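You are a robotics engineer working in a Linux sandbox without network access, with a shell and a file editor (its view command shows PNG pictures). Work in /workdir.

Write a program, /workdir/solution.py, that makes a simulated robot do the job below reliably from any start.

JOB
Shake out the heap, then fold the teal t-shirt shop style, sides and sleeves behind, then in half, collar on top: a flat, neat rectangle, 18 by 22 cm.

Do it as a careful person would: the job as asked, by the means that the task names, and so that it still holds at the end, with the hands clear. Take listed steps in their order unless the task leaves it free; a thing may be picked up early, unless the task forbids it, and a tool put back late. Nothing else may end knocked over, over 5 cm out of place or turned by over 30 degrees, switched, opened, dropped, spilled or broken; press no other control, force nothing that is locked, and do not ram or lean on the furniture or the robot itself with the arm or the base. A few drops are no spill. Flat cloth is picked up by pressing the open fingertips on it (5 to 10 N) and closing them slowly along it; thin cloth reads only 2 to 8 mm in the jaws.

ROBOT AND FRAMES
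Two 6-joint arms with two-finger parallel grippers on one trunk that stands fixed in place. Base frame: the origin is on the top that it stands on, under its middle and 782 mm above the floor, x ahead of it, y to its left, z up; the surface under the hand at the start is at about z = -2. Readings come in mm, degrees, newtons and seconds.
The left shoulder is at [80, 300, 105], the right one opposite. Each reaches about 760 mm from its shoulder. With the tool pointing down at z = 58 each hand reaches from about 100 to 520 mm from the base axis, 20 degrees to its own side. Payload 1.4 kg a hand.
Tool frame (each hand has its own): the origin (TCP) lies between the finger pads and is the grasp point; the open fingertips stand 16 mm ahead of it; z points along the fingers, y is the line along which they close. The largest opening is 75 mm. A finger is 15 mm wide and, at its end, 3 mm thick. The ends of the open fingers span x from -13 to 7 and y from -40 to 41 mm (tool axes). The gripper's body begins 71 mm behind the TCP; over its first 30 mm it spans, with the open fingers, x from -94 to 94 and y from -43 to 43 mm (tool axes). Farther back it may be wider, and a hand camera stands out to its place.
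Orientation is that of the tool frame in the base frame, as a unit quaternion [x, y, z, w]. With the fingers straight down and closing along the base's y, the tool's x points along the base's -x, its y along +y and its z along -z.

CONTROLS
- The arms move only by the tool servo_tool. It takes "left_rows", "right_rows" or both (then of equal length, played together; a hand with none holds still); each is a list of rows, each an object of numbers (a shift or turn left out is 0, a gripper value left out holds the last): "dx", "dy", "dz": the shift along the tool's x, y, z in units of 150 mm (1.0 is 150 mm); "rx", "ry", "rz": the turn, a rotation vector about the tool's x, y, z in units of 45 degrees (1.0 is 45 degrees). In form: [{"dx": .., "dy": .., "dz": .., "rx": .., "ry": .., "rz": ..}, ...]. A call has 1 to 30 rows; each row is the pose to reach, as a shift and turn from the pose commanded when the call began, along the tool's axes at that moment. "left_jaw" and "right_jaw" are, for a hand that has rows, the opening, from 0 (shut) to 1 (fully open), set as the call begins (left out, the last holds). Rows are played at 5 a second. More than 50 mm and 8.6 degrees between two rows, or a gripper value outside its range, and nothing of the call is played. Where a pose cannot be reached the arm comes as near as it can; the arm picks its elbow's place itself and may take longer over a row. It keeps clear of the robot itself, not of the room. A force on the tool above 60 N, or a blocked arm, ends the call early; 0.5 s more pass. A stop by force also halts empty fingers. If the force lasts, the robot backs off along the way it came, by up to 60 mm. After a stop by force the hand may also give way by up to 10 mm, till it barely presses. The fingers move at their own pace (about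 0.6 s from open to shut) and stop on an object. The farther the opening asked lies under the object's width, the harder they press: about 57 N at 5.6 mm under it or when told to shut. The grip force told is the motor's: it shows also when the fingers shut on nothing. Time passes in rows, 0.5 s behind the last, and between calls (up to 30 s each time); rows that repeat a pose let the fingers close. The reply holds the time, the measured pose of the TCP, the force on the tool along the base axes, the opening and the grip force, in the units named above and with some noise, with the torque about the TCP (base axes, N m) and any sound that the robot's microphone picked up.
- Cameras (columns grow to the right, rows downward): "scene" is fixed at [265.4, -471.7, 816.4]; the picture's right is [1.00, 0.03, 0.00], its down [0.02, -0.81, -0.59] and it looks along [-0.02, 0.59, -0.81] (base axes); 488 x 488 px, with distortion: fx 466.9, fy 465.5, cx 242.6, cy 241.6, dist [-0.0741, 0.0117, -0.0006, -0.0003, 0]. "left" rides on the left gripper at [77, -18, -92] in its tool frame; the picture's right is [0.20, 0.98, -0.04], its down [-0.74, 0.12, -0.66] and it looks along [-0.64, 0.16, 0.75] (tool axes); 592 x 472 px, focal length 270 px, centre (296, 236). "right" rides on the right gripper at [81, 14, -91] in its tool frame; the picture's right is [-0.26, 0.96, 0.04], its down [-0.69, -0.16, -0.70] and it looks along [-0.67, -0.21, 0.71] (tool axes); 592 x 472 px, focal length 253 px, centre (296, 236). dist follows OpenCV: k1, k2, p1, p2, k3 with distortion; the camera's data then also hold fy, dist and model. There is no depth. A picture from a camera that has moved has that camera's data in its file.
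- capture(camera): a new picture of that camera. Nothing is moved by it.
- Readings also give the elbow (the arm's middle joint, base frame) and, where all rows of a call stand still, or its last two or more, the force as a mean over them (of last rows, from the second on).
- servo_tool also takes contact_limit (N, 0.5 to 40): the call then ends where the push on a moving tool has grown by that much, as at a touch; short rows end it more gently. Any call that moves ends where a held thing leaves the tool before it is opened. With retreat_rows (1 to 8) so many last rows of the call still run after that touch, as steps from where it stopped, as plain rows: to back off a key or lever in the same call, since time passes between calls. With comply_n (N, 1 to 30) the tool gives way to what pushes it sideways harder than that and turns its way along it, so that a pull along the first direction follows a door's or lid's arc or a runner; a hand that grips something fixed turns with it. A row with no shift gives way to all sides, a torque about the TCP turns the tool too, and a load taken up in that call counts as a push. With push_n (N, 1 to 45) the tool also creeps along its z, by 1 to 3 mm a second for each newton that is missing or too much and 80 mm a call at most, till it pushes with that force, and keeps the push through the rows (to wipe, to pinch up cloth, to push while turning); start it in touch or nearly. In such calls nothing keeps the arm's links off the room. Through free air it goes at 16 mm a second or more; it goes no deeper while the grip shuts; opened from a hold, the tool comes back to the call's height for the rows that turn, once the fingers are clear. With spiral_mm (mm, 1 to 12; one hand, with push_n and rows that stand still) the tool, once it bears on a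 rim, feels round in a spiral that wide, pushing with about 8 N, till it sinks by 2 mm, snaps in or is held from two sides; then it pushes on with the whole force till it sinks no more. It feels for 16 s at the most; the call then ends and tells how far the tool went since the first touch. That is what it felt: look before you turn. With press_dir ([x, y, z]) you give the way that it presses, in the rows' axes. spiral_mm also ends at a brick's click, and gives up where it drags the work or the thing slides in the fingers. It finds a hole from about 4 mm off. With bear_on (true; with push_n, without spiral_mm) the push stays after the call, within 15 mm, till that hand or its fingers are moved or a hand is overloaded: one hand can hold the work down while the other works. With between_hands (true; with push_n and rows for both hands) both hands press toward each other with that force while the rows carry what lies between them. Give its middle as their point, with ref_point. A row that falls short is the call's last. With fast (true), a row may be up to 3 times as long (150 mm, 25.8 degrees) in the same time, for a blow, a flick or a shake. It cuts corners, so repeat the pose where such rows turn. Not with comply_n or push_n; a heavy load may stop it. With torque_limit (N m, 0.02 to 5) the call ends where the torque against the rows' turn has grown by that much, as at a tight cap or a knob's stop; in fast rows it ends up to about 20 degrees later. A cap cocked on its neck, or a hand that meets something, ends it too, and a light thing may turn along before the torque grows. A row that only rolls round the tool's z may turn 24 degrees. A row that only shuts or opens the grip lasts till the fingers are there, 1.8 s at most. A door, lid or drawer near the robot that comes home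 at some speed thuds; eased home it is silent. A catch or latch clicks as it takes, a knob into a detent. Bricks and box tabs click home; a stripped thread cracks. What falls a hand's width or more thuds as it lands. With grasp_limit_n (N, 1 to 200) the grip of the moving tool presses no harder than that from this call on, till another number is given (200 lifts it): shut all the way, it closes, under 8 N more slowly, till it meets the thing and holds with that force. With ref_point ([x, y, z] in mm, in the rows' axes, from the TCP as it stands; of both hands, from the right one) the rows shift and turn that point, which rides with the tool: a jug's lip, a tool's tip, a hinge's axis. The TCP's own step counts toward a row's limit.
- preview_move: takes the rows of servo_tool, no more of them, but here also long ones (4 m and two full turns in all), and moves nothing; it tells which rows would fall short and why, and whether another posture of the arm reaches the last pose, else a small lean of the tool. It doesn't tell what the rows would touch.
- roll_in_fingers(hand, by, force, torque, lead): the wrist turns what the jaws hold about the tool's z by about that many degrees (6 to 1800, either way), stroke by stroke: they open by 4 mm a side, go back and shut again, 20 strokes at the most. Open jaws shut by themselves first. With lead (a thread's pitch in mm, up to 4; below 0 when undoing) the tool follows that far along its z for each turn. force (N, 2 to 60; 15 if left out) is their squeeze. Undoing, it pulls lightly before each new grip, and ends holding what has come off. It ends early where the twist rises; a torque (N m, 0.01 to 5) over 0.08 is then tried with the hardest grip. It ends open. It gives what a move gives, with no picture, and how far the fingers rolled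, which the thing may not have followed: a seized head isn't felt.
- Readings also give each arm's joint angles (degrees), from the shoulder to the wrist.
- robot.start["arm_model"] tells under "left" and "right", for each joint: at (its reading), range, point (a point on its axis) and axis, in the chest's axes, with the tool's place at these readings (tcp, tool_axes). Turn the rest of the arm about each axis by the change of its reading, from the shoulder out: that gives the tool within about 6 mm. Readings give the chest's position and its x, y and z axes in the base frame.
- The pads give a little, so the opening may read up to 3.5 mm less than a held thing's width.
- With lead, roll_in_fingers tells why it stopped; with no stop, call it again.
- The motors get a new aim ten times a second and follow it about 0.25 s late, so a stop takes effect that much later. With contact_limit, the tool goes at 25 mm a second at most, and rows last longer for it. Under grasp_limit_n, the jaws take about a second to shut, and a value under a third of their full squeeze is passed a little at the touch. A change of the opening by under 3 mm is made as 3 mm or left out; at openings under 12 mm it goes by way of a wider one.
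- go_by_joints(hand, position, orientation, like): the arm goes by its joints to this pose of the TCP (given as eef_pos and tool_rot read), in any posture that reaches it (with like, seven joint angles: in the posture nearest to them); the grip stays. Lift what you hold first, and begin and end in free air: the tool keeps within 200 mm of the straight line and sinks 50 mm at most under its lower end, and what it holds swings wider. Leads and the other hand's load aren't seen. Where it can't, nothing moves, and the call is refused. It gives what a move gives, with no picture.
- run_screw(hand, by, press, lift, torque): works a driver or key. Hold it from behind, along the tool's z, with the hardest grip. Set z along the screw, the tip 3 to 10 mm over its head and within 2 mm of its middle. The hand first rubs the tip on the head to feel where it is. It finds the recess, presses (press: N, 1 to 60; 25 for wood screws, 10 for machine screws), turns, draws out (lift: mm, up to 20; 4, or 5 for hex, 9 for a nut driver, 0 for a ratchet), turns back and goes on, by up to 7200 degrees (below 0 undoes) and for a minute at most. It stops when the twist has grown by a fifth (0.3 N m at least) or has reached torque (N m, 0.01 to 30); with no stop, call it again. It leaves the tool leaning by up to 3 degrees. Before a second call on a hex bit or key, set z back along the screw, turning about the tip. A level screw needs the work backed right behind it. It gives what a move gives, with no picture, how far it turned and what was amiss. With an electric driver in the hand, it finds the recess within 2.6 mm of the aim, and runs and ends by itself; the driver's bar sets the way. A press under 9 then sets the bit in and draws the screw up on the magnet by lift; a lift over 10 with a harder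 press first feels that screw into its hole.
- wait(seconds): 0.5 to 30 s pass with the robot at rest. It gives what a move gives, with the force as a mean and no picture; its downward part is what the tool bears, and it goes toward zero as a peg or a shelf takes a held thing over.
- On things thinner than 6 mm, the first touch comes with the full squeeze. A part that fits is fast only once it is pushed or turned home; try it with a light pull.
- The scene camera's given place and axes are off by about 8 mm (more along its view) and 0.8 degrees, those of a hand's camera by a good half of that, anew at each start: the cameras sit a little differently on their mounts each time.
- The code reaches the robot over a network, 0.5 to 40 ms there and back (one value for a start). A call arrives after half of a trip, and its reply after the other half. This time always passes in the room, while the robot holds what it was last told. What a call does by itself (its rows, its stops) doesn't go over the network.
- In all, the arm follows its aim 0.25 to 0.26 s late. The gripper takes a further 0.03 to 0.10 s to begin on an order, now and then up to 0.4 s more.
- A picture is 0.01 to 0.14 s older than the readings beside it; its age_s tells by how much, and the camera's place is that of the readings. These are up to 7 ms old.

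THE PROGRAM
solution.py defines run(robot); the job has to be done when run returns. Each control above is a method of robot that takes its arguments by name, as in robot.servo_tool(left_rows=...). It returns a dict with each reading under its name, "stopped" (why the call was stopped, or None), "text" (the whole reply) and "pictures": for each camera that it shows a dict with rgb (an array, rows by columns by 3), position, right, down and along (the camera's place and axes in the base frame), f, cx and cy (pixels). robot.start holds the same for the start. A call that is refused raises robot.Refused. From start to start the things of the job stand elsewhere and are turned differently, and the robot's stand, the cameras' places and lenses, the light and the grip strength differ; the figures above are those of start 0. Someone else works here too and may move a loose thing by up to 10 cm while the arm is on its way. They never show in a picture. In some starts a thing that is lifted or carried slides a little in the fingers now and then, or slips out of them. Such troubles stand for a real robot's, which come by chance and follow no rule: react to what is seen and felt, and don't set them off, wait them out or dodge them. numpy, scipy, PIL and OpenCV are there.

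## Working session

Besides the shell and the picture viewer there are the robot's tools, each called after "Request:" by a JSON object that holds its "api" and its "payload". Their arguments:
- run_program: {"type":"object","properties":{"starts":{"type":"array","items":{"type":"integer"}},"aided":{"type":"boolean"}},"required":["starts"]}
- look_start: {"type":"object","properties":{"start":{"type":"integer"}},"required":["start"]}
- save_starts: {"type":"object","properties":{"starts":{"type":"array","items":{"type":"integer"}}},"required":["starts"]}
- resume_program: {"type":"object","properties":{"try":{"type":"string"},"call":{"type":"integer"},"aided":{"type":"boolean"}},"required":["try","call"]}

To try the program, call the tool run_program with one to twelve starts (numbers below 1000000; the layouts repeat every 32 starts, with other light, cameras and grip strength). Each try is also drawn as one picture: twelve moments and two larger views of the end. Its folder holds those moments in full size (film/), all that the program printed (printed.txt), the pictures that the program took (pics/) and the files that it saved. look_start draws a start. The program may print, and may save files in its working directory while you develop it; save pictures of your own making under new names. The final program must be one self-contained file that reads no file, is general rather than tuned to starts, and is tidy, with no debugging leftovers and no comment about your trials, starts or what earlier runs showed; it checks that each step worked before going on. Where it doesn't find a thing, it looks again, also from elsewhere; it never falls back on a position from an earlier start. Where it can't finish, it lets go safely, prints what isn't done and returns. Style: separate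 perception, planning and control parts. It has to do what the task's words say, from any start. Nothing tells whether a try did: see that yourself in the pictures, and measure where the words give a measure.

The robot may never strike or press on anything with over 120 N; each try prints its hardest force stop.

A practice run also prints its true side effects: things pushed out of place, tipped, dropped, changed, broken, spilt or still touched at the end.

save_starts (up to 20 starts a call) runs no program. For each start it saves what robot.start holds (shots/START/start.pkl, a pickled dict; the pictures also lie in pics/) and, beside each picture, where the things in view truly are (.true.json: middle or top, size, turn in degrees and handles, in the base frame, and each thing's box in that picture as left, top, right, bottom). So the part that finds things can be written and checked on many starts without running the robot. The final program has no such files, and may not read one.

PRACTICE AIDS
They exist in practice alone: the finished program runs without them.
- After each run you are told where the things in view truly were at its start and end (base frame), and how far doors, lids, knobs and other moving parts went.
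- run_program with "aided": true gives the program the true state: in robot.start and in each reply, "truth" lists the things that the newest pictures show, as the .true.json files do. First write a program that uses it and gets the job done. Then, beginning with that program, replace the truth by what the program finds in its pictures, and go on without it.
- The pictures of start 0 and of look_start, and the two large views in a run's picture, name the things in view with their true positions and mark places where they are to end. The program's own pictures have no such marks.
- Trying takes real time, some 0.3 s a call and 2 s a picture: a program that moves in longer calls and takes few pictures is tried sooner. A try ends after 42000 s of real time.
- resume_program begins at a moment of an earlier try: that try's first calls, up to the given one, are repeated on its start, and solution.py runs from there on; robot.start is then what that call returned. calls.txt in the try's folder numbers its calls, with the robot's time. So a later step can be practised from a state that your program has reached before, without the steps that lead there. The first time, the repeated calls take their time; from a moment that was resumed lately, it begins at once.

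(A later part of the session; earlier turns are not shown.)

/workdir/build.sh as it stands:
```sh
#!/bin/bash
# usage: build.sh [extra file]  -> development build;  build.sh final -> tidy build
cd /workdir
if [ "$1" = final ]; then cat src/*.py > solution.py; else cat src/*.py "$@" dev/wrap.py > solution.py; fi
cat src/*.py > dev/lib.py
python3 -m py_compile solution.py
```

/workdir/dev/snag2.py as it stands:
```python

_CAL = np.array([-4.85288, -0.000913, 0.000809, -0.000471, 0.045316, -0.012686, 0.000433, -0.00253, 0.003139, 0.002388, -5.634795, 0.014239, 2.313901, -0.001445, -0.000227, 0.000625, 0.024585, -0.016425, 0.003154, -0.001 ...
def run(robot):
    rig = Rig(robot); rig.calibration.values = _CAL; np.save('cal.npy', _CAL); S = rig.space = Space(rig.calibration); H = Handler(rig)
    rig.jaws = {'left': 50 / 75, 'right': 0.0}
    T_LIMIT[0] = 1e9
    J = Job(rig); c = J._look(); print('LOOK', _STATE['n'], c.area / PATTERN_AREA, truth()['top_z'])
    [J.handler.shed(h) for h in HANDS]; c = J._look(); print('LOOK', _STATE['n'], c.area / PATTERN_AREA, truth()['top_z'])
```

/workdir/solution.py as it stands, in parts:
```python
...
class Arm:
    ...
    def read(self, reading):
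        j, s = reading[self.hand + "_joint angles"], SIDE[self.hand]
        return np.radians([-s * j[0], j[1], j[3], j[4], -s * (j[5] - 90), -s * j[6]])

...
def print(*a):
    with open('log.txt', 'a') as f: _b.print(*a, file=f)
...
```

```bash
cd /workdir && cat src/32_grips.py src/35_places.py src/38_choice.py
```

```text
# ======================================================================================================
# Planning: grips
# ======================================================================================================

MOST_TURN, MOST_TWIST = np.radians(97), np.radians(45)
NARROW, WIDE, EASY_REACH = 26.0, 44.0, 360.0
LEANS = np.array([-30, -20, -10, 0, 10, 20, 30, 38, 45])
# What a hand is to do: its path, the line along which its jaws should close, by how many degrees they may
# miss that line, how far they open, and by how many degrees the hand may lean.
Track = collections.namedtuple("Track", "path closing slack opening leans", defaults=[90, NARROW, LEANS])


def waypoints(places, heights, yaws=0.0):
    """Rows of a path: the fingertips' place, their height over the table, and the hand's turn."""
    return np.c_[places, np.broadcast_to(heights, len(places)), np.broadcast_to(yaws, len(places))]


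def is_uncrossed(tracks):
    return abs(wrap(heading(tracks["left"].path[0] - tracks["right"].path[0]) - np.pi / 2)) < MOST_TURN


def assignments(tracks):
    """The ways to give one or two tracks to the hands, the more natural one first."""
    tracks = sorted(tracks, key=lambda track: -track.path[0, 1])
    if len(tracks) == 1:
        reach = {hand: norm(tracks[0].path[:, :2] - NOMINAL[hand].base[:2]) for hand in HANDS}
        return [{hand: tracks[0]} for hand in sorted(HANDS, key=lambda hand: np.abs(reach[hand] - EASY_REACH).max())]
    return filter(is_uncrossed, (dict(zip(HANDS, order)) for order in (tracks, tracks[::-1])))


def grips_for(space, ground, hand, track):
    """Grips at the start of a track, with costs that grow where the hand has to twist on the way."""
    for cost, grip in space.pinches(hand, track.path[0, :2], track.closing, track.slack, track.leans):
        if ground.is_bare(grip.xy + np.outer([-0.5, 0.5], grip.axes[:2, 1]) * track.opening):
            with contextlib.suppress(Setback):
                reached = space.arms[hand].pose(space.along(hand, grip, track.path[-1]))[1]
                twist = turn_between(reached, rz(track.path[-1, 3]) @ grip.axes)
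                if twist < MOST_TWIST:
                    yield cost + 2 * twist, grip


def grip_choices(space, ground, tracks):
    """Grips for the hands in `tracks` with which the arms keep apart along their paths, best first."""
    @functools.cache
    def sweep(hand, k):
        grip, path = options[hand][k][1], tracks[hand].path
        with contextlib.suppress(Setback):
            return [space.arms[hand].balls(space.along(hand, grip, point))
                    for point in (path[-1], np.r_[grip.xy, HOVER, 0], *path[:-1:5])]
        return None

    options = {hand: list(grips_for(space, ground, hand, track)) for hand, track in tracks.items()}
    costs = functools.reduce(np.add.outer, (np.array([cost for cost, _ in found]) for found in options.values()))
    for choice in zip(*np.unravel_index(np.argsort(costs, None), costs.shape)) if costs.size else ():
        sweeps = list(map(sweep, tracks, choice))
        if all(sweeps) and (len(sweeps) == 1 or all(gap_between(a, b) > ARM_GAP + 3 for a, b in zip(*sweeps))):
            yield {hand: options[hand][k][1] for hand, k in zip(tracks, choice)}


# ======================================================================================================
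# Planning: where the shirt is laid
# ======================================================================================================

HEADINGS = np.arange(-180, 180, 5)
GRID_ROWS = np.array(list(itertools.product(HEADINGS, range(220, 441, 10), range(-90, 211, 10))), float)
GRID = Layout(GRID_ROWS[:, 1:], np.radians(GRID_ROWS[:, 0]))
SHAKE_SPOT = np.array([310.0, 20.0])


def excess(value, limit, tolerance):
    return np.maximum((value - limit) / tolerance, 0) ** 2


def jointly(*costs):
    return np.sqrt(sum(cost ** 2 for cost in costs))


def best_layouts(costs):
    """From costs over the grid, the cheapest layout of each heading with its cost."""
    for rows in np.split(np.arange(len(costs)), len(HEADINGS)):
        k = rows[costs[rows].argmin()]
        yield costs[k], Layout(GRID.middle[k], GRID.hemward[k])


def cheapest(items, count=None):
    """The things of (cost, thing) pairs in the order of their costs."""
    return [thing for _, thing in sorted(items, key=lambda item: item[0])[:count]]


class Ground:
    """Rates how badly places and layouts suit dangling or lying cloth, a pinch or a passing hand; 1 is about the limit."""

    def __init__(self, cloth):
        self.to_others = distance_to(cloth.others) - distance_to(~cloth.others)
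        self.to_standing = distance_to(cloth.standing)
        self.wariness = np.interp(cloth.drift(), (9, 25), (0.7, 4.0))
        to_mast = np.hypot(MAP_X, MAP_Y)
        self.roomy_side = 1 if np.sum(MAP_Y[cloth.others]) <= 0 else -1
        reach = {hand: np.hypot(MAP_X - arm.base[0], MAP_Y - arm.base[1]) for hand, arm in NOMINAL.items()}
        self.dangling = excess(self.to_standing, 35, -25)
        self.lying = (self.dangling + excess(to_mast, 95, -30) + sum(excess(r, 125, -45) for r in reach.values())
                      + excess(MAP_X, 570, 60) + excess(MAP_X, 70, -50) + excess(np.abs(MAP_Y), 350, 35))
        self.passing, self.pinch = {}, {}
        for hand, arm in NOMINAL.items():
            past_mast = (arm.base[0] * SIDE[hand] * -MAP_Y + abs(arm.base[1]) * MAP_X) / np.maximum(reach[hand], 1)
            self.passing[hand] = jointly(excess(reach[hand], 235, -60), excess(reach[hand], 450, 230),
                                         excess(reach[OTHER[hand]], 230, -110), excess(to_mast, 200, -100),
                                         excess(past_mast, 150, -80), excess(np.abs(MAP_Y), 260, 70),
                                         excess(self.to_standing, 80, -25))
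            self.pinch[hand] = jointly(self.passing[hand], excess(reach[hand], 480, 150), excess(self.to_others, 80, -52))

    def is_bare(self, fingers):
        return sample(self.to_others, fingers).min() > 15

    def covered(self, points, layouts=GRID):
        """A measure of how much of a shape lies on other things."""
        return np.mean([np.maximum(25 - sample(self.to_others, layouts.place(point)), 0) for point in points], 0) / 12

    @staticmethod
    def worst(image, points, layouts=GRID):
        return np.max([sample(image, layouts.place(point)) for point in points], 0)

    @staticmethod
    def pair(images, points, layouts=GRID):
        """The cost of the left hand at the first point of the pattern while the right hand is at the second."""
        places = dict(zip(HANDS, map(layouts.place, points)))
        costs = [sample(images[hand], places[hand]) for hand in HANDS]
        outs = {hand: places[hand] - NOMINAL[hand].base[:2] for hand in HANDS}
        for hand, other in OTHER.items():
            wrist = places[other] - 80 * outs[other] / norm(outs[other])[..., None] - NOMINAL[hand].base[:2]
            way, length = outs[hand].T / norm(outs[hand]), norm(outs[hand]) - 80
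            aside, beyond = -SIDE[hand] * np.sum(wrist.T * across(way), 0), np.sum(wrist.T * way, 0) - length
            costs.append(excess(np.where(beyond > 0, np.hypot(aside, beyond), aside), 240, -150))
        return jointly(*costs)


class Hold:
    """Both hands carry the shirt. The hold's frame has x forward and the left hand on its y axis."""

    def __init__(self, space, grips, cloth_middle):
        self.space, self.grips = space, grips
        line = grips["left"].xy - grips["right"].xy
        self.middle, self.span = grips["right"].xy + line / 2, norm(line)
        self.turn = wrap(heading(line) - np.pi / 2)
        self.axes = {hand: rz(-self.turn) @ grips[hand].axes for hand in HANDS}
        self.cloth_side = np.sign((cloth_middle - self.middle) @ bearing(self.turn))

    def at(self, middle, height, turn=0.0, slack=0.0, flip=0.0):
        """Joints of both arms. With `flip` 1 the jaws' line is mirrored, as when the shirt is turned over."""
        sideways = across(bearing(turn)) * (self.span - slack) / 2
        for apart in np.radians([0, 8, 16, 24, 32]):
            joints = {hand: self.space.over(hand, middle + SIDE[hand] * sideways, rz(turn) @ rx(-SIDE[hand] * apart)
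                                            @ rz(-2 * flip * wrap(heading(axes[:, 1]), np.pi / 2)) @ axes, height)
                      for hand, axes in self.axes.items()}
            if self.space.gap(joints) > ARM_GAP + 3:
                return joints
        raise Setback("the arms would meet")

    def flips(self, lay):
        return float(self.cloth_side == lay.sense)

    def aloft(self, lay, ahead=0.0, slack=10.0):
        """Where the shirt hangs free to be shaken."""
        return self.at(SHAKE_SPOT + (ahead, 0), max(lay.depth + 80, 430), 0.0, slack, self.flips(lay) / 2)

    def lifting(self, lay):
        return [self.at(self.middle + share * (SHAKE_SPOT - self.middle), height, (1 - share) * self.turn, 10 * share,
                        share * self.flips(lay) / 2) for share, height in ((0.2, 70), (0.5, 160), (0.8, 280))] + [self.aloft(lay)]

    def shaking(self, lay):
        fore, back, rest = (self.aloft(lay, ahead) for ahead in (55, -55, 0))
        return [fore, fore, back, back] * 3 + [rest] * 3

    def widen(self, lay, by=15.0):
        """Widens the hold, if the shirt can still be shaken then."""
        self.span += by
        with contextlib.suppress(Setback):
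            if self.span < 540 and self.shaking(lay):
                return True
        self.span -= by
        return False

    def can_lift(self, lay):
        with contextlib.suppress(Setback):
            start = self.space.stations(self.grips, 10)
            return self.space.is_clear(start, self.space.route(start, self.lifting(lay) + self.shaking(lay)[:3]))
        return False

    def way_down(self, lay):
        """Rows from aloft to the start of a lay, those of the lay, and whether it swings; None if there is no way."""
        with contextlib.suppress(Setback):
            space, start = self.space, self.aloft(lay)
            first, swing, rest = lay.legs(self)
            lead, rows = space.route(start, [first]), space.route(first, swing, pace=3)
            rows += space.route(rows[-1] if rows else first, rest)
            if space.is_clear(start, lead + rows):
                return lead, rows, bool(swing)
        return None


class Lay:
    """The path that lays a hanging shirt down: it ends with the hold's middle at `end`, going along `way`."""

    # Rows of a swing, as (ahead of its turning point, above the height at which the shirt just touches).
    SWING = np.array([(230, 75), (115, 75), (0, 65), (0, 45), (15, -35), (55, -150), (110, -235)])
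    HELD_BORDER = 22.0

    def __init__(self, layout, held, shape):
        left, right = layout.place(held)
        self.layout, self.end, self.turn = layout, (left + right) / 2, wrap(heading(left - right) - np.pi / 2)
        ahead = (layout.place(shape) - self.end) @ bearing(self.turn)
        self.sense = -np.sign(ahead.mean())
        self.way, self.depth = self.sense * bearing(self.turn), np.abs(ahead).max()
        self.end = self.end - self.HELD_BORDER * self.way

    def legs(self, hold):
        """The station to start from, those of the swing (none where there is room to drag), and the slow ones."""
        def station(back, height, share=0.5):
            return hold.at(self.end - back * self.way, height, self.turn, flip=share * hold.flips(self))

        landing = [station(75, 50, 1), station(0, 10, 1)]
        for back in np.arange(self.depth + 20, self.depth - 150, -15):
            try:
                if back >= self.depth - 10:
                    return (station(back, self.depth + 45), [],
                            [station(back - 10, self.depth - 10), station(back / 2, self.depth / 2 - 15)] + landing)
                swing = [station(back - ahead, self.depth + above * min(1, self.depth / 425))
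                         for ahead, above in self.SWING]
                return swing[0], swing[1:], landing
            except Setback:
                continue
        raise Setback("there is no room to lay the shirt down")


# ======================================================================================================
# Planning: where to take the shirt in order to spread it
# ======================================================================================================

SHOULDER_HOLD = NECK_SIDE + 0.7 * (SHOULDER_END - NECK_SIDE)
# Edges by which the open shirt can be held: the points in the left and right hand, and how untidily it then falls.
Edge = collections.namedtuple("Edge", "name points roughness")
EDGES = (Edge("hem", np.array([HEM_CORNER, HEM_CORNER * OTHER_SIDE]), 0.5),
         Edge("shoulders", np.array([SHOULDER_HOLD, SHOULDER_HOLD * OTHER_SIDE]), 0.0),
         Edge("side", np.array([HEM_CORNER, SHOULDER_END]), 4.0),
         Edge("side", np.array([SHOULDER_END, HEM_CORNER]), 4.0))
Move = collections.namedtuple("Move", "name grips lays")


def crossing_cost(held, layouts=GRID):
    """Grows where the left and the right hand, at two points of the pattern, come to stand one behind the other."""
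    turn = wrap(heading(((held[0] - held[1]) @ layouts.axes).T) - np.pi / 2)
    return excess(np.abs(np.degrees(turn)), 72, 14)


def laying_cost(ground, held, shape):
    """The cost, over the grid, of laying down a shape that hangs from two of its points."""
    forward = -across(unit(held[0] - held[1]))
    depth = max((shape - held[0]) @ forward, key=abs)
    is_away, turn = depth < 0, heading((forward @ GRID.axes).T)
    hands = [ground.pair(ground.passing, held + share * depth * forward) for share in (0, 0.88)]
    cramped = excess(norm(held[0] - held[1]), 280, -20)
    dangling = ground.worst(ground.dangling, shape + 0.18 * depth * forward)
    return (jointly(ground.worst(ground.lying, shape), dangling, *hands) * 1.5 + 0.3 * turn ** 2
            + is_away * (0.6 + cramped) + max(2.5 * is_away, ground.wariness) * ground.covered(shape))


class Outlook:
    """For each way to hold the open shirt, the lays that lead soonest to a layout in which it can be folded.

    `mirror` (1, -1) tells whether an edge's points are mirrored as seen from above; `face` is 1 for face down.
    """

    def __init__(self, ground):
        self.points = {(k, mirror): edge.points * (mirror, 1) for k, edge in enumerate(EDGES) for mirror in (1, -1)}
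        self.put = {way: laying_cost(ground, points, PATTERN_EDGE[::10]) for way, points in self.points.items()}
        self.ready, self.onward = folding_cost(ground), {1: np.inf, -1: np.inf}
        take = {way: 1 + 0.15 * EDGES[way[0]].roughness + crossing_cost(points)
                + np.expm1(2.5 * np.minimum(ground.pair(ground.pinch, points), 3)) for way, points in self.points.items()}
        for _ in range(3):
            self.onward = {face: np.min([take[way] + self.value(way, face) for way in take], 0) for face in (1, -1)}

    def _costs(self, way, face):
        k, mirror = way
        for flip in (1, -1):
            rest = self.onward[face * flip]
            if face * flip == 1:
                rest = np.minimum(rest, 2 * self.ready + EDGES[k].roughness)
            yield self.points[k, mirror * flip], self.put[k, mirror * flip] + rest

    def value(self, way, face):
        return min(costs.min() for _, costs in self._costs(way, face))

    def lays(self, way, face):
        found = [(cost, (layout, held)) for held, costs in self._costs(way, face) for cost, layout in best_layouts(costs)]
        return [Lay(layout, held, PATTERN) for layout, held in cheapest(found, 10)]


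class Spreader:
    """Chooses the next way to take and lay the shirt, from what is seen of it and the moves made before."""

    def __init__(self, space, cloth, history=(), last_held=()):
        self.space, self.cloth, self.history, self.last_held = space, cloth, history, last_held
        self.ground, self.match = Ground(cloth), Match(cloth)

    def moves(self):
        """All feasible moves, the most promising first."""
        yield from self._pattern_moves()
        by_ends = self._by_tips("ends", self.cloth.ends(), 270)
        if "end" in self.history[-1:] and self.cloth.area < 0.42 * PATTERN_AREA:
            yield from by_ends
        if len(self.last_held) == 2 or self.cloth.area > 0.42 * PATTERN_AREA:
            for tips in self._neighbouring_corners():
                yield from self._by_tips("corners", tips, 410)
        if "end" in self.history[-1:]:
            yield from by_ends
        yield from self._draws()

    def _repeats(self, name):
        return len(list(itertools.takewhile(name.__eq__, reversed(self.history)))) ** 2

    def _track(self, tip):
        inward = self.cloth.inward(tip)
        return Track(waypoints([tip + 14 * inward], 0), across(inward), opening=WIDE)

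    def _novelty(self, xy):
        """How far places lie from the line along which the shirt was held last."""
        if not self.last_held:
            return np.full(np.shape(xy)[:-1], 100.0)
        return cKDTree(np.linspace(self.last_held[0], self.last_held[-1], 40)).query(xy)[0]

    def _draws(self):
        """One-handed lifts by the place that hung lowest, or else by one that is easy to get at."""
        outline = self.cloth.outline
        merit = self._novelty(outline) if self.last_held else -0.3 * norm(outline - SHAKE_SPOT)
        costs = {hand: 60 * sample(self.ground.pinch[hand], outline) - merit for hand in HANDS}
        tried = {hand: [] for hand in HANDS}
        for _, k, hand in sorted((costs[hand][k], k, hand) for hand in HANDS for k in range(len(outline))):
            if all(norm(outline[k] - xy) > 30 for xy in tried[hand]):
                tried[hand].append(outline[k])
                for grips in itertools.islice(grip_choices(self.space, self.ground, {hand: self._track(outline[k])}), 1):
                    yield Move("end" if self.last_held else "heap", grips, [])

    def _neighbouring_corners(self):
        """Pairs of sharp corners, not both held before, with about a hem's length of straight edge between them."""
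        pairs, edge = [], cKDTree(self.cloth.outline)
        hull = cv2.convexHull(self.cloth.outline.astype(np.float32))
        corners = [(tip, angle) for tip, angle in self.cloth.corners() if cv2.pointPolygonTest(hull, tuple(tip), True) < 8]
        for (a, angle_a), (b, angle_b) in itertools.combinations(corners, 2):
            novelty = self._novelty(np.array([a, b])).max()
            if 170 < norm(a - b) < 400 and novelty > 45:
                bulge = edge.query(np.linspace(a, b, 20))[0].mean()
                pairs.append((angle_a + angle_b + bulge / 15 + abs(norm(a - b) - 300) / 120 - novelty / 150, (a, b)))
        return cheapest(pairs, 4)

    def _by_tips(self, name, tips, depth):
        ground, half = self.ground, norm(tips[0] - tips[1]) / 2 + 20
        shape = np.array([(-half, 0), (half, 0), (100, depth), (-100, depth)])
        costs = laying_cost(ground, shape[:2], evenly(shape, 40)) + ground.pair(ground.pinch, shape[:2])
        if depth < 300:
            costs = costs + ground.worst(np.minimum(*ground.pinch.values()), shape[2:])
        lays = [Lay(layout, shape[:2], shape) for layout in cheapest(best_layouts(costs), 8)]
        moves = (move for tracks in assignments(map(self._track, tips)) for move in self._held(name, tracks, lays))
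        yield from itertools.islice(moves, 1)

    def _pattern_moves(self):
        """Holds by hem, shoulders or a side, where the shirt's shape shows them."""
        match, options = self.match, []
        if not (match.is_open or match.hem_shows()):
            return
        outlook, face = Outlook(self.ground), -1 if match.face_up else 1
        only_top_is_untidy = face == 1 and match.hem_is_neat() and match.flaw() < 45
        for way, points in outlook.points.items():
            edge = EDGES[way[0]]
            tips = [match.edge_at(point, point[1] == 0) for point in points]
            miss = norm(match.layout.place(points) - tips).max()
            leeway = 30 if edge.name == "hem" else 60 if edge.name == "shoulders" and self._repeats("hem") else 12
            if miss < 90 + leeway and (match.is_open or edge.name == "hem"):
                cost = (outlook.value(way, face) + 0.15 * edge.roughness + max(miss - 10, 0) / leeway
                        + 0.5 * crossing_cost(points, match.layout) + 0.7 * self._repeats(edge.name))
                if edge.name == "hem":
                    cost += 3 * self._repeats("hem") - 2 * only_top_is_untidy
                options.append((cost, (edge.name, way, tips)))
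        for name, way, tips in cheapest(options):
            tracks = {hand: track._replace(closing=across(track.closing)) if point[1] > 0 else track
                      for hand, track, point in zip(HANDS, map(self._track, tips), outlook.points[way])}
            if is_uncrossed(tracks):
                yield from self._held(name, tracks, outlook.lays(way, face))

    def _held(self, name, tracks, lays):
        """The move, if there is one, that takes the shirt with both hands and makes one of the lays."""
        for grips in itertools.islice(grip_choices(self.space, self.ground, tracks), 0, 9, 4):
            hold = Hold(self.space, grips, self.cloth.middle)
            for k, lay in enumerate(lays if hold.can_lift(lays[0]) else ()):
                if hold.way_down(lay):
                    yield Move(name, grips, lays[k:])
                    return
```

```bash
cd /workdir && cat src/39_folds.py
```

```text
# ======================================================================================================
# Planning: folds
# ======================================================================================================

HEM_GRIP = np.array([153.0, 20.0])
# Places of the two hands, in the pattern, where they pinch and where they pass in a side's fold and in the last one.
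SIDE_FOLD = np.array([(HEM_GRIP + (15, 0), CUFF_HIGH)]), np.array([((40, 20), (-30, 306))])
HALF_FOLD = np.array([((95, 465), (-95, 465))]), np.array([((72, 50), (-72, 50))])
PACKET_EDGE = evenly(np.array([(-CREASE, 0), (CREASE, 0), (CREASE, FOLDED_LENGTH), (-CREASE, FOLDED_LENGTH)]), 60)
Gesture = collections.namedtuple("Gesture", "name tracks side", defaults=[0])


def reach_cost(ground, layouts, fold, side=1):
    """How hard it is for the hands to get to the places of a fold."""
    stages = [(images, points * (side, 1)) for images, places in zip((ground.pinch, ground.passing), fold) for points in places]
    return np.min([np.max([ground.pair(images, points[::order], layouts) for images, points in stages], 0)
                   for order in (1, -1)], 0)


def folding_cost(ground, folded=(), layouts=GRID):
    """How badly layouts suit the next fold and, with less weight, those after it.

    Both hands can get at either side of a shirt that lies aslant, so its hem should point toward the roomy side.
    """
    sides = np.sort([reach_cost(ground, layouts, SIDE_FOLD, side) for side in (1, -1) if side not in folded], 0)
    first, *later = *sides, reach_cost(ground, layouts, HALF_FOLD)
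    shape, slant = shape_with(folded)[::10], np.degrees(wrap(layouts.hemward)) * ground.roomy_side
    return (jointly(first, ground.worst(ground.lying, shape, layouts)) + 0.4 * np.sqrt(sum(later))
            + 0.2 * ground.covered(shape, layouts) + 0.5 * ground.covered(PACKET_EDGE, layouts)
            + excess(np.abs(slant - 42), 12, 25))


def arc(taken, start, end, arch, landing):
    """The path that draws pinched cloth out to `start` and carries it over to `end`."""
    share = np.linspace(0, 1, 19)
    places = start + np.outer(1 - np.cos(share * np.pi), end - start) / 2
    heights = 8 + (landing - 8) * share + arch * norm(end - start) / 2 * np.sin(share * np.pi)
    return np.vstack([waypoints([taken], 10), waypoints(places, heights)])


class Stroke:
    """A gesture with its grips: the hands take the lying cloth, move along paths, and slip off it."""

    # Ways off the cloth, as (onward, up); the wipe strokes the collar flat as the hands go on and apart.
    SLIP, WIPE = ((8, 1), (20, 8), (22, 60)), ((10, 0), (25, 0), (45, 2), (50, 15), (50, 60))

    def __init__(self, space, gesture, grips, tracks):
        self.space, self.name, self.side, self.grips = space, gesture.name, gesture.side, grips
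        self.paths = {hand: track.path for hand, track in tracks.items()}
        self.exit = self._along({hand: self._way_off(hand) for hand in tracks})

    def stations(self, depths=dict.fromkeys(HANDS, 0.0)):
        return self._along({hand: path - (0, 0, depths[hand], 0) for hand, path in self.paths.items()})

    def _along(self, paths):
        return [{hand: self.space.along(hand, self.grips[hand], point) for hand, point in zip(paths, points)}
                for points in zip(*paths.values())]

    def _way_off(self, hand):
        before, end = self.paths[hand][-2:]
        onward, steps = unit(end[:2] - before[:2]) * (self.name != "slide"), self.SLIP
        if self.name == "halve":
            onward, steps = unit(onward + 0.18 * unit(end[:2] - self.paths[OTHER[hand]][-1, :2])), self.WIPE
        return [end + np.r_[further * onward, rise, 0] for further, rise in steps]

    @classmethod
    def plan(cls, space, ground, gesture):
        """The stroke that makes a gesture, or None where the arms cannot."""
        for tracks in assignments(gesture.tracks):
            for grips in itertools.islice(grip_choices(space, ground, tracks), 15):
                with contextlib.suppress(Setback):
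                    stroke, above = cls(space, gesture, grips, tracks), {**PARKED, **space.stations(grips, HOVER)}
                    if space.is_clear(above, space.route(above, [space.stations(grips, -8)] + stroke.stations() + stroke.exit)):
                        return stroke
        return None


class Folder:
    """Plans the strokes that fold a shirt which lies flat and face down. `misses` counts the strokes that just failed."""

    # Cloth that the crease and the pinch use up, at the hem, the sleeve and the collar.
    HEM_USE, SLEEVE_USE, COLLAR_USE = 28.0, 43.0, 55.0
    # A shorter slide only takes up the cloth's slack.
    LEAST_SLIDE = 35.0

    def __init__(self, space, match, misses=0):
        self.space, self.match, self.misses = space, match, misses
        self.cloth, self.layout, self.ground = match.cloth, match.layout, Ground(match.cloth)

    def next_stroke(self):
        """The next step of the folding, or a slide to where it can be made, or None."""
        sides = sorted({1, -1} - set(self.match.folded), key=lambda side: reach_cost(self.ground, self.layout, SIDE_FOLD, side))
        gestures = list(map(self._fold_side, sides)) or [self._fold_in_half()]
        return self._first(gestures if self.misses != 2 else []) or self._first(
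            slide for slide, target in self._slides() if self._first(self._moved(each, target) for each in gestures))

    def _first(self, gestures):
        return next(filter(None, (Stroke.plan(self.space, self.ground, gesture) for gesture in gestures)), None)

    def _bite(self, edge, inward, depth):
        return edge + (depth + 5 * min(self.misses, 2)) * inward

    def _fold_side(self, side):
        """Folds a side in by hem corner and sleeve, so that its crease runs parallel to the other side's."""
        layout, match = self.layout, self.match
        inward, creases = -side * layout.axes[0], np.full(2, CREASE)
        if match.folded:
            opposite = layout.scale * np.array([match.crease_at(-side, length) for length in (90, 300)])
            creases = np.clip(2 * CREASE - 3 - opposite, CREASE - 15, CREASE + 10)
        hem, cuff = match.edge_at((HEM_GRIP + (17, 0)) * (side, 1)), match.cuff_corner(side)
        sleeve = match.edge_at((290 * side, 310)) if cuff is None else cuff
        drawn_out = sleeve - 5 * inward if cuff is None else layout.place(CUFF_HIGH * (side, 1))
        hem_flap, sleeve_flap = (layout.middle - [hem, drawn_out]) @ inward - creases
        taken = self._bite(hem, inward, 5)
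        paths = (arc(taken, taken - 4 * inward, 2 * hem - taken + (2 * hem_flap - self.HEM_USE) * inward, 1.1, 10),
                 arc(self._bite(sleeve, self.cloth.inward(sleeve), 8), drawn_out,
                     drawn_out + (2 * sleeve_flap - self.SLEEVE_USE) * (inward + 0.05 * layout.axes[1]), 0.8, 14))
        return Gesture("side", [Track(path, inward) for path in paths], side)

    def _fold_in_half(self):
        """Carries the collar end by its corners over to the hem."""
        layout, hemward = self.layout, -self.layout.axes[1]
        u, v = layout.local(self.cloth.outline).T
        hem, top = (self.cloth.outline @ hemward)[[np.argmin(np.abs(u) + np.abs(v)), np.argmax(v)]]
        collar_end, hem_end = (np.mean([side * self.match.crease_at(side, at) for side in (1, -1)]) for at in (375, 35))
        tracks = []
        for side in (1, -1):
            outward = side * layout.axes[0]
            diagonal = unit(0.75 * hemward - outward)
            aside = side * (u - midrange(u[v > v.max() - 45]))
            taken = self._bite(self.cloth.outline[np.argmax(1.3 * aside + v + 10 * np.minimum(aside, 68))], diagonal, 10)
            start = taken + 3 * outward
            travel = hem + top - 2 * taken @ hemward - self.COLLAR_USE
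            end = start + travel * hemward + (hem_end - collar_end) * layout.axes[0]
            tracks.append(Track(arc(taken, start, end, 0.6, 18), diagonal, 15, leans=LEANS[LEANS >= 0]))
        return Gesture("halve", tracks)

    def _moved(self, gesture, target):
        """A gesture as it would be if the shirt lay at another layout."""
        turn = self.layout.axes.T @ target.axes
        return gesture._replace(tracks=[
            track._replace(path=np.c_[target.middle + (track.path[:, :2] - self.layout.middle) @ turn, track.path[:, 2:]],
                           closing=track.closing @ turn) for track in gesture.tracks])

    def _slides(self):
        """Gestures that press on the leading edge and draw the shirt along the table, with where it lies then."""
        layout, folded = self.layout, self.match.folded
        left, right = (side * (55 if side in folded else 126) for side in (1, -1))
        corners = np.array([(left, 35), (left, 365), (right, 365), (right, 35), (left, 35)])
        edges = [corners[k:k + 2] for k in range(4)] if len(folded) < 2 else [corners[:2] * (0, 1)]
        need, options = folding_cost(self.ground, folded), []
        for edge in edges:
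            outward = -across(unit((edge[1] - edge[0]) @ layout.axes))
            starts = np.array(sorted(layout.place(edge), key=lambda xy: -xy[1]))
            points = PATTERN_MIDDLE + (starts - layout.middle) @ layout.axes.T
            costs = jointly(need, self.ground.pair(self.ground.pinch, points))
            shifts = [GRID.place(point) - start for start, point in zip(starts, points)]
            costs = costs + excess(np.maximum(*map(norm, shifts)), self.LEAST_SLIDE, -5)
            for shift in shifts:
                costs = costs + norm(shift) / 1200 + (len(folded) < 2) * excess(0.7 * norm(shift) - shift @ outward, 0, 25)
            options += [(cost, (starts, points, target)) for cost, target in best_layouts(costs)
                        if cost < 2.5 and abs(wrap(target.hemward - layout.hemward)) < np.radians(32)]
        for starts, points, target in cheapest(options, 8):
            yaws = np.linspace(0, wrap(target.hemward - layout.hemward), 12)
            yield Gesture("slide", [Track(waypoints(np.linspace(start, end, len(yaws)), 0, yaws), layout.axes[1])
                                    for start, end in zip(starts, target.place(points))]), target


class Smoother:
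    """Plans the ways of one hand's fingers over the folded shirt."""

    # Rows of the brush, as (from the collar end, over the table), and the heights of one pat.
    BRUSH = np.array([(170, 90), (165, 55), (155, 34), (132, 33), (110, 32), (85, 31), (60, 29), (35, 26), (10, 24),
                      (-15, 24), (-25, 70)])
    PAT = (70, 45, 30, 20, 13, 9, 9, 30, 70)

    def __init__(self, space, packet):
        self.space, self.packet = space, packet

    def brush(self, aside):
        """From the middle of the chest out over the collar, veering by so many mm toward its more ruffled side."""
        along, heights = self.BRUSH.T
        veer = np.interp(along, (60, 155), (aside * self.packet.ruffled_side, 0))
        return self._stations(waypoints(self.packet.place(np.c_[veer, along]), heights))

    def pats(self):
        return self._stations(np.vstack([waypoints([xy] * len(self.PAT), self.PAT) for xy in self.packet.humps()]))

    def _stations(self, path):
        def misfit(hand):
            reach = path[:, :2] - NOMINAL[hand].base[:2]
            return abs(wrap(heading(reach[0]) - self.packet.collarward)) + excess(norm(reach).max(), 680, 30)

        hand = min(HANDS, key=misfit)
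        outward = self.space.outward(hand, path.mean(0))
        axes = tool_axes(outward + np.clip(wrap(self.packet.collarward - outward), -0.5, 0.5), np.radians(38))
        return [{hand: self.space.over(hand, point[:2], axes, point[2])} for point in path
                if sample(self.space.to_standing, point) > 50]
```

```bash
cd /workdir && grep -h -E "^[A-Za-z_.<>]*(Error|Exception|error)" runs/03[0-9]_*/log.txt runs/04[0-5]_*/log.txt | sort | uniq -c; ./build.sh final; awk 'length>130{print FILENAME": "FNR": "length}' src/*.py; grep -n " $" solution.py | head; python3 -m pyflakes solution.py 2>&1 | head; python3 - <<'EOF'
import re,ast
s=open('/workdir/solution.py').read()
t=ast.parse(s)
names=set()
for n in ast.walk(t):
    if isinstance(n,(ast.FunctionDef,ast.ClassDef)): names.add(n.name)
    elif isinstance(n,ast.Name) and isinstance(n.ctx,ast.Store): names.add(n.id)
    elif isinstance(n,ast.Attribute) and isinstance(n.ctx,ast.Store): names.add(n.attr)
    elif isinstance(n,ast.arg): names.add(n.arg)
print([n for n in names if len(re.findall(r'\b'+n+r'\b',s))<2])
EOF
./build.sh dev/logjob.py dev/snag2.py && sed -i 's/^    \[J.handler.shed.*$//' dev/snag2.py && ./build.sh dev/logjob.py dev/snag2.py && echo built
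```

```text
     27 SystemError: time
python3.13: No module named pyflakes
['CUFF_LOW', 'NECK']
built
```

Request:
{"api": "resume_program", "payload": {"try": "045_start273", "call": 36, "aided": true}}

```text
start 273: the program ran to its end; ended at 61 s after 28 calls; force stops 0; side effects: none; picture: runs/053_start273/film.png
truly, at the start (base frame, mm): teal t-shirt middle [259.0, 299.0, 20.0], its own corners (two of the hem, then the upper outer ends) [[288.0, 362.0, 9.0], [217.0, 342.0, -7.0], [157.0, 276.0, -7.0], [305.0, 383.0, -7.0]], the middle of its top edge [244.0, 206.0, 4.0], 20% lying open; green napkin middle [474.0, -249.0, -7.0], its own corners [[603.0, -390.0, -7.0], [617.0, -130.0, -7.0], [354.0, -113.0, -7.0], [340.0, -372.0, -7.0]], 100% lying open; bean bowl middle [644.0, 130.0, 18.0], turned 130.0 degrees; lantern switch middle [788.0, -356.0, 24.0], turned to 0.0 degrees (shut 0.0, open 60.0); wind-up lantern middle [781.0, -426.0, 67.0], turned 174.0 degrees; near right chair middle [500.0, 264.0, -261.0], turned -2.0 degrees
truly, at the end (base frame, mm): teal t-shirt middle [255.0, 102.0, 10.0], its own corners (two of the hem, then the upper outer ends) [[304.0, 45.0, -5.0], [231.0, -78.0, 22.0], [246.0, 101.0, 28.0], [356.0, 90.0, -7.0]], the middle of its top edge [264.0, 253.0, 12.0], 36% lying open; green napkin middle [474.0, -249.0, -7.0], its own corners [[603.0, -390.0, -7.0], [617.0, -130.0, -7.0], [354.0, -113.0, -7.0], [340.0, -372.0, -7.0]], 100% lying open; bean bowl middle [644.0, 130.0, 18.0], turned 130.0 degrees; lantern crank middle [746.0, -423.0, 178.0], turned to 0.0 degrees (shut 0.0, open 360.0); lemon half middle [693.0, -180.0, 8.0], turned 55.0 degrees
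truly, parts that move: lantern switch turns from 0 (shut) to 60 (open) degrees: 0 at the start, 0 to 0 on the way, 0 at the end; coffee mill crank turns from 0 (shut) to 360 (open) degrees: 0 at the start, 0 to 0 on the way, 0 at the end; lantern crank turns from 0 (shut) to 360 (open) degrees: 0 at the start, 0 to 0 on the way, 0 at the end
```

```bash
cd /workdir && cut -c1-190 runs/053_start273/log.txt | sed 's/\[[-0-9 ]*\]\[[-0-9 ]*\]\[[-0-9 ]*\]\[[-0-9 ]*\]//' | sed 's/ r\[.*|/ |/' | tail -n +7 | head -40
```

```text
Setback: the shirt clings to the fingers
SETBACK the shirt clings to the fingers look
  #15 t40.0 w62 l[300 112 332] F[-1 -0 1] w1.9 | [302 129 268] 0.14 325
  #16 t46.6 w99 l[268 -110 380] F[0 -1 1] w1.5 | [295 -125 292] 0.14 361
  #17 t50.1 w132 l[277 229 35] F[3 -0 0] w1.5 | [278 224 16] 0.34 58
  #18 t51.1 w141 l[277 229 35] F[-0 -0 0] w44.4 | [274 209 15] 0.34 58
  #19 t53.6 w168 l[265 261 8] F[-1 -2 7] w44.8 | [259 244 -5] 0.36 55
  #20 t54.9 w186 l[276 270 78] F[1 -1 -1] w44.4 | [264 253 12] 0.36 55
  #21 t56.0 w189 l[276 270 78] F[0 -0 2] w44.4 | [264 253 12] 0.36 55
  #22 t57.4 w190 l[276 270 150] F[2 -1 1] w44.4 | [264 253 12] 0.36 55
  #23 t59.5 w191 l[271 127 358] F[0 -0 0] w44.4 | [264 253 12] 0.36 55
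  #26 t61.2 w194 l[436 218 331] F[-2 -1 -1] w0.0 | [264 253 12] 0.36 55
LOOK 28 0.361930369996919 55.0
```

```bash
cd /workdir && ./build.sh final && cp -r src dev/src_v054 && cp solution.py dev/solution_v054.py && grep -n -E "open\(|truth|pickle|np\.save|np\.load" solution.py; wc -l solution.py; df -h /workdir | tail -1
```

```text
1897 solution.py
/dev/vda        252G   15G   67G  19% /
```

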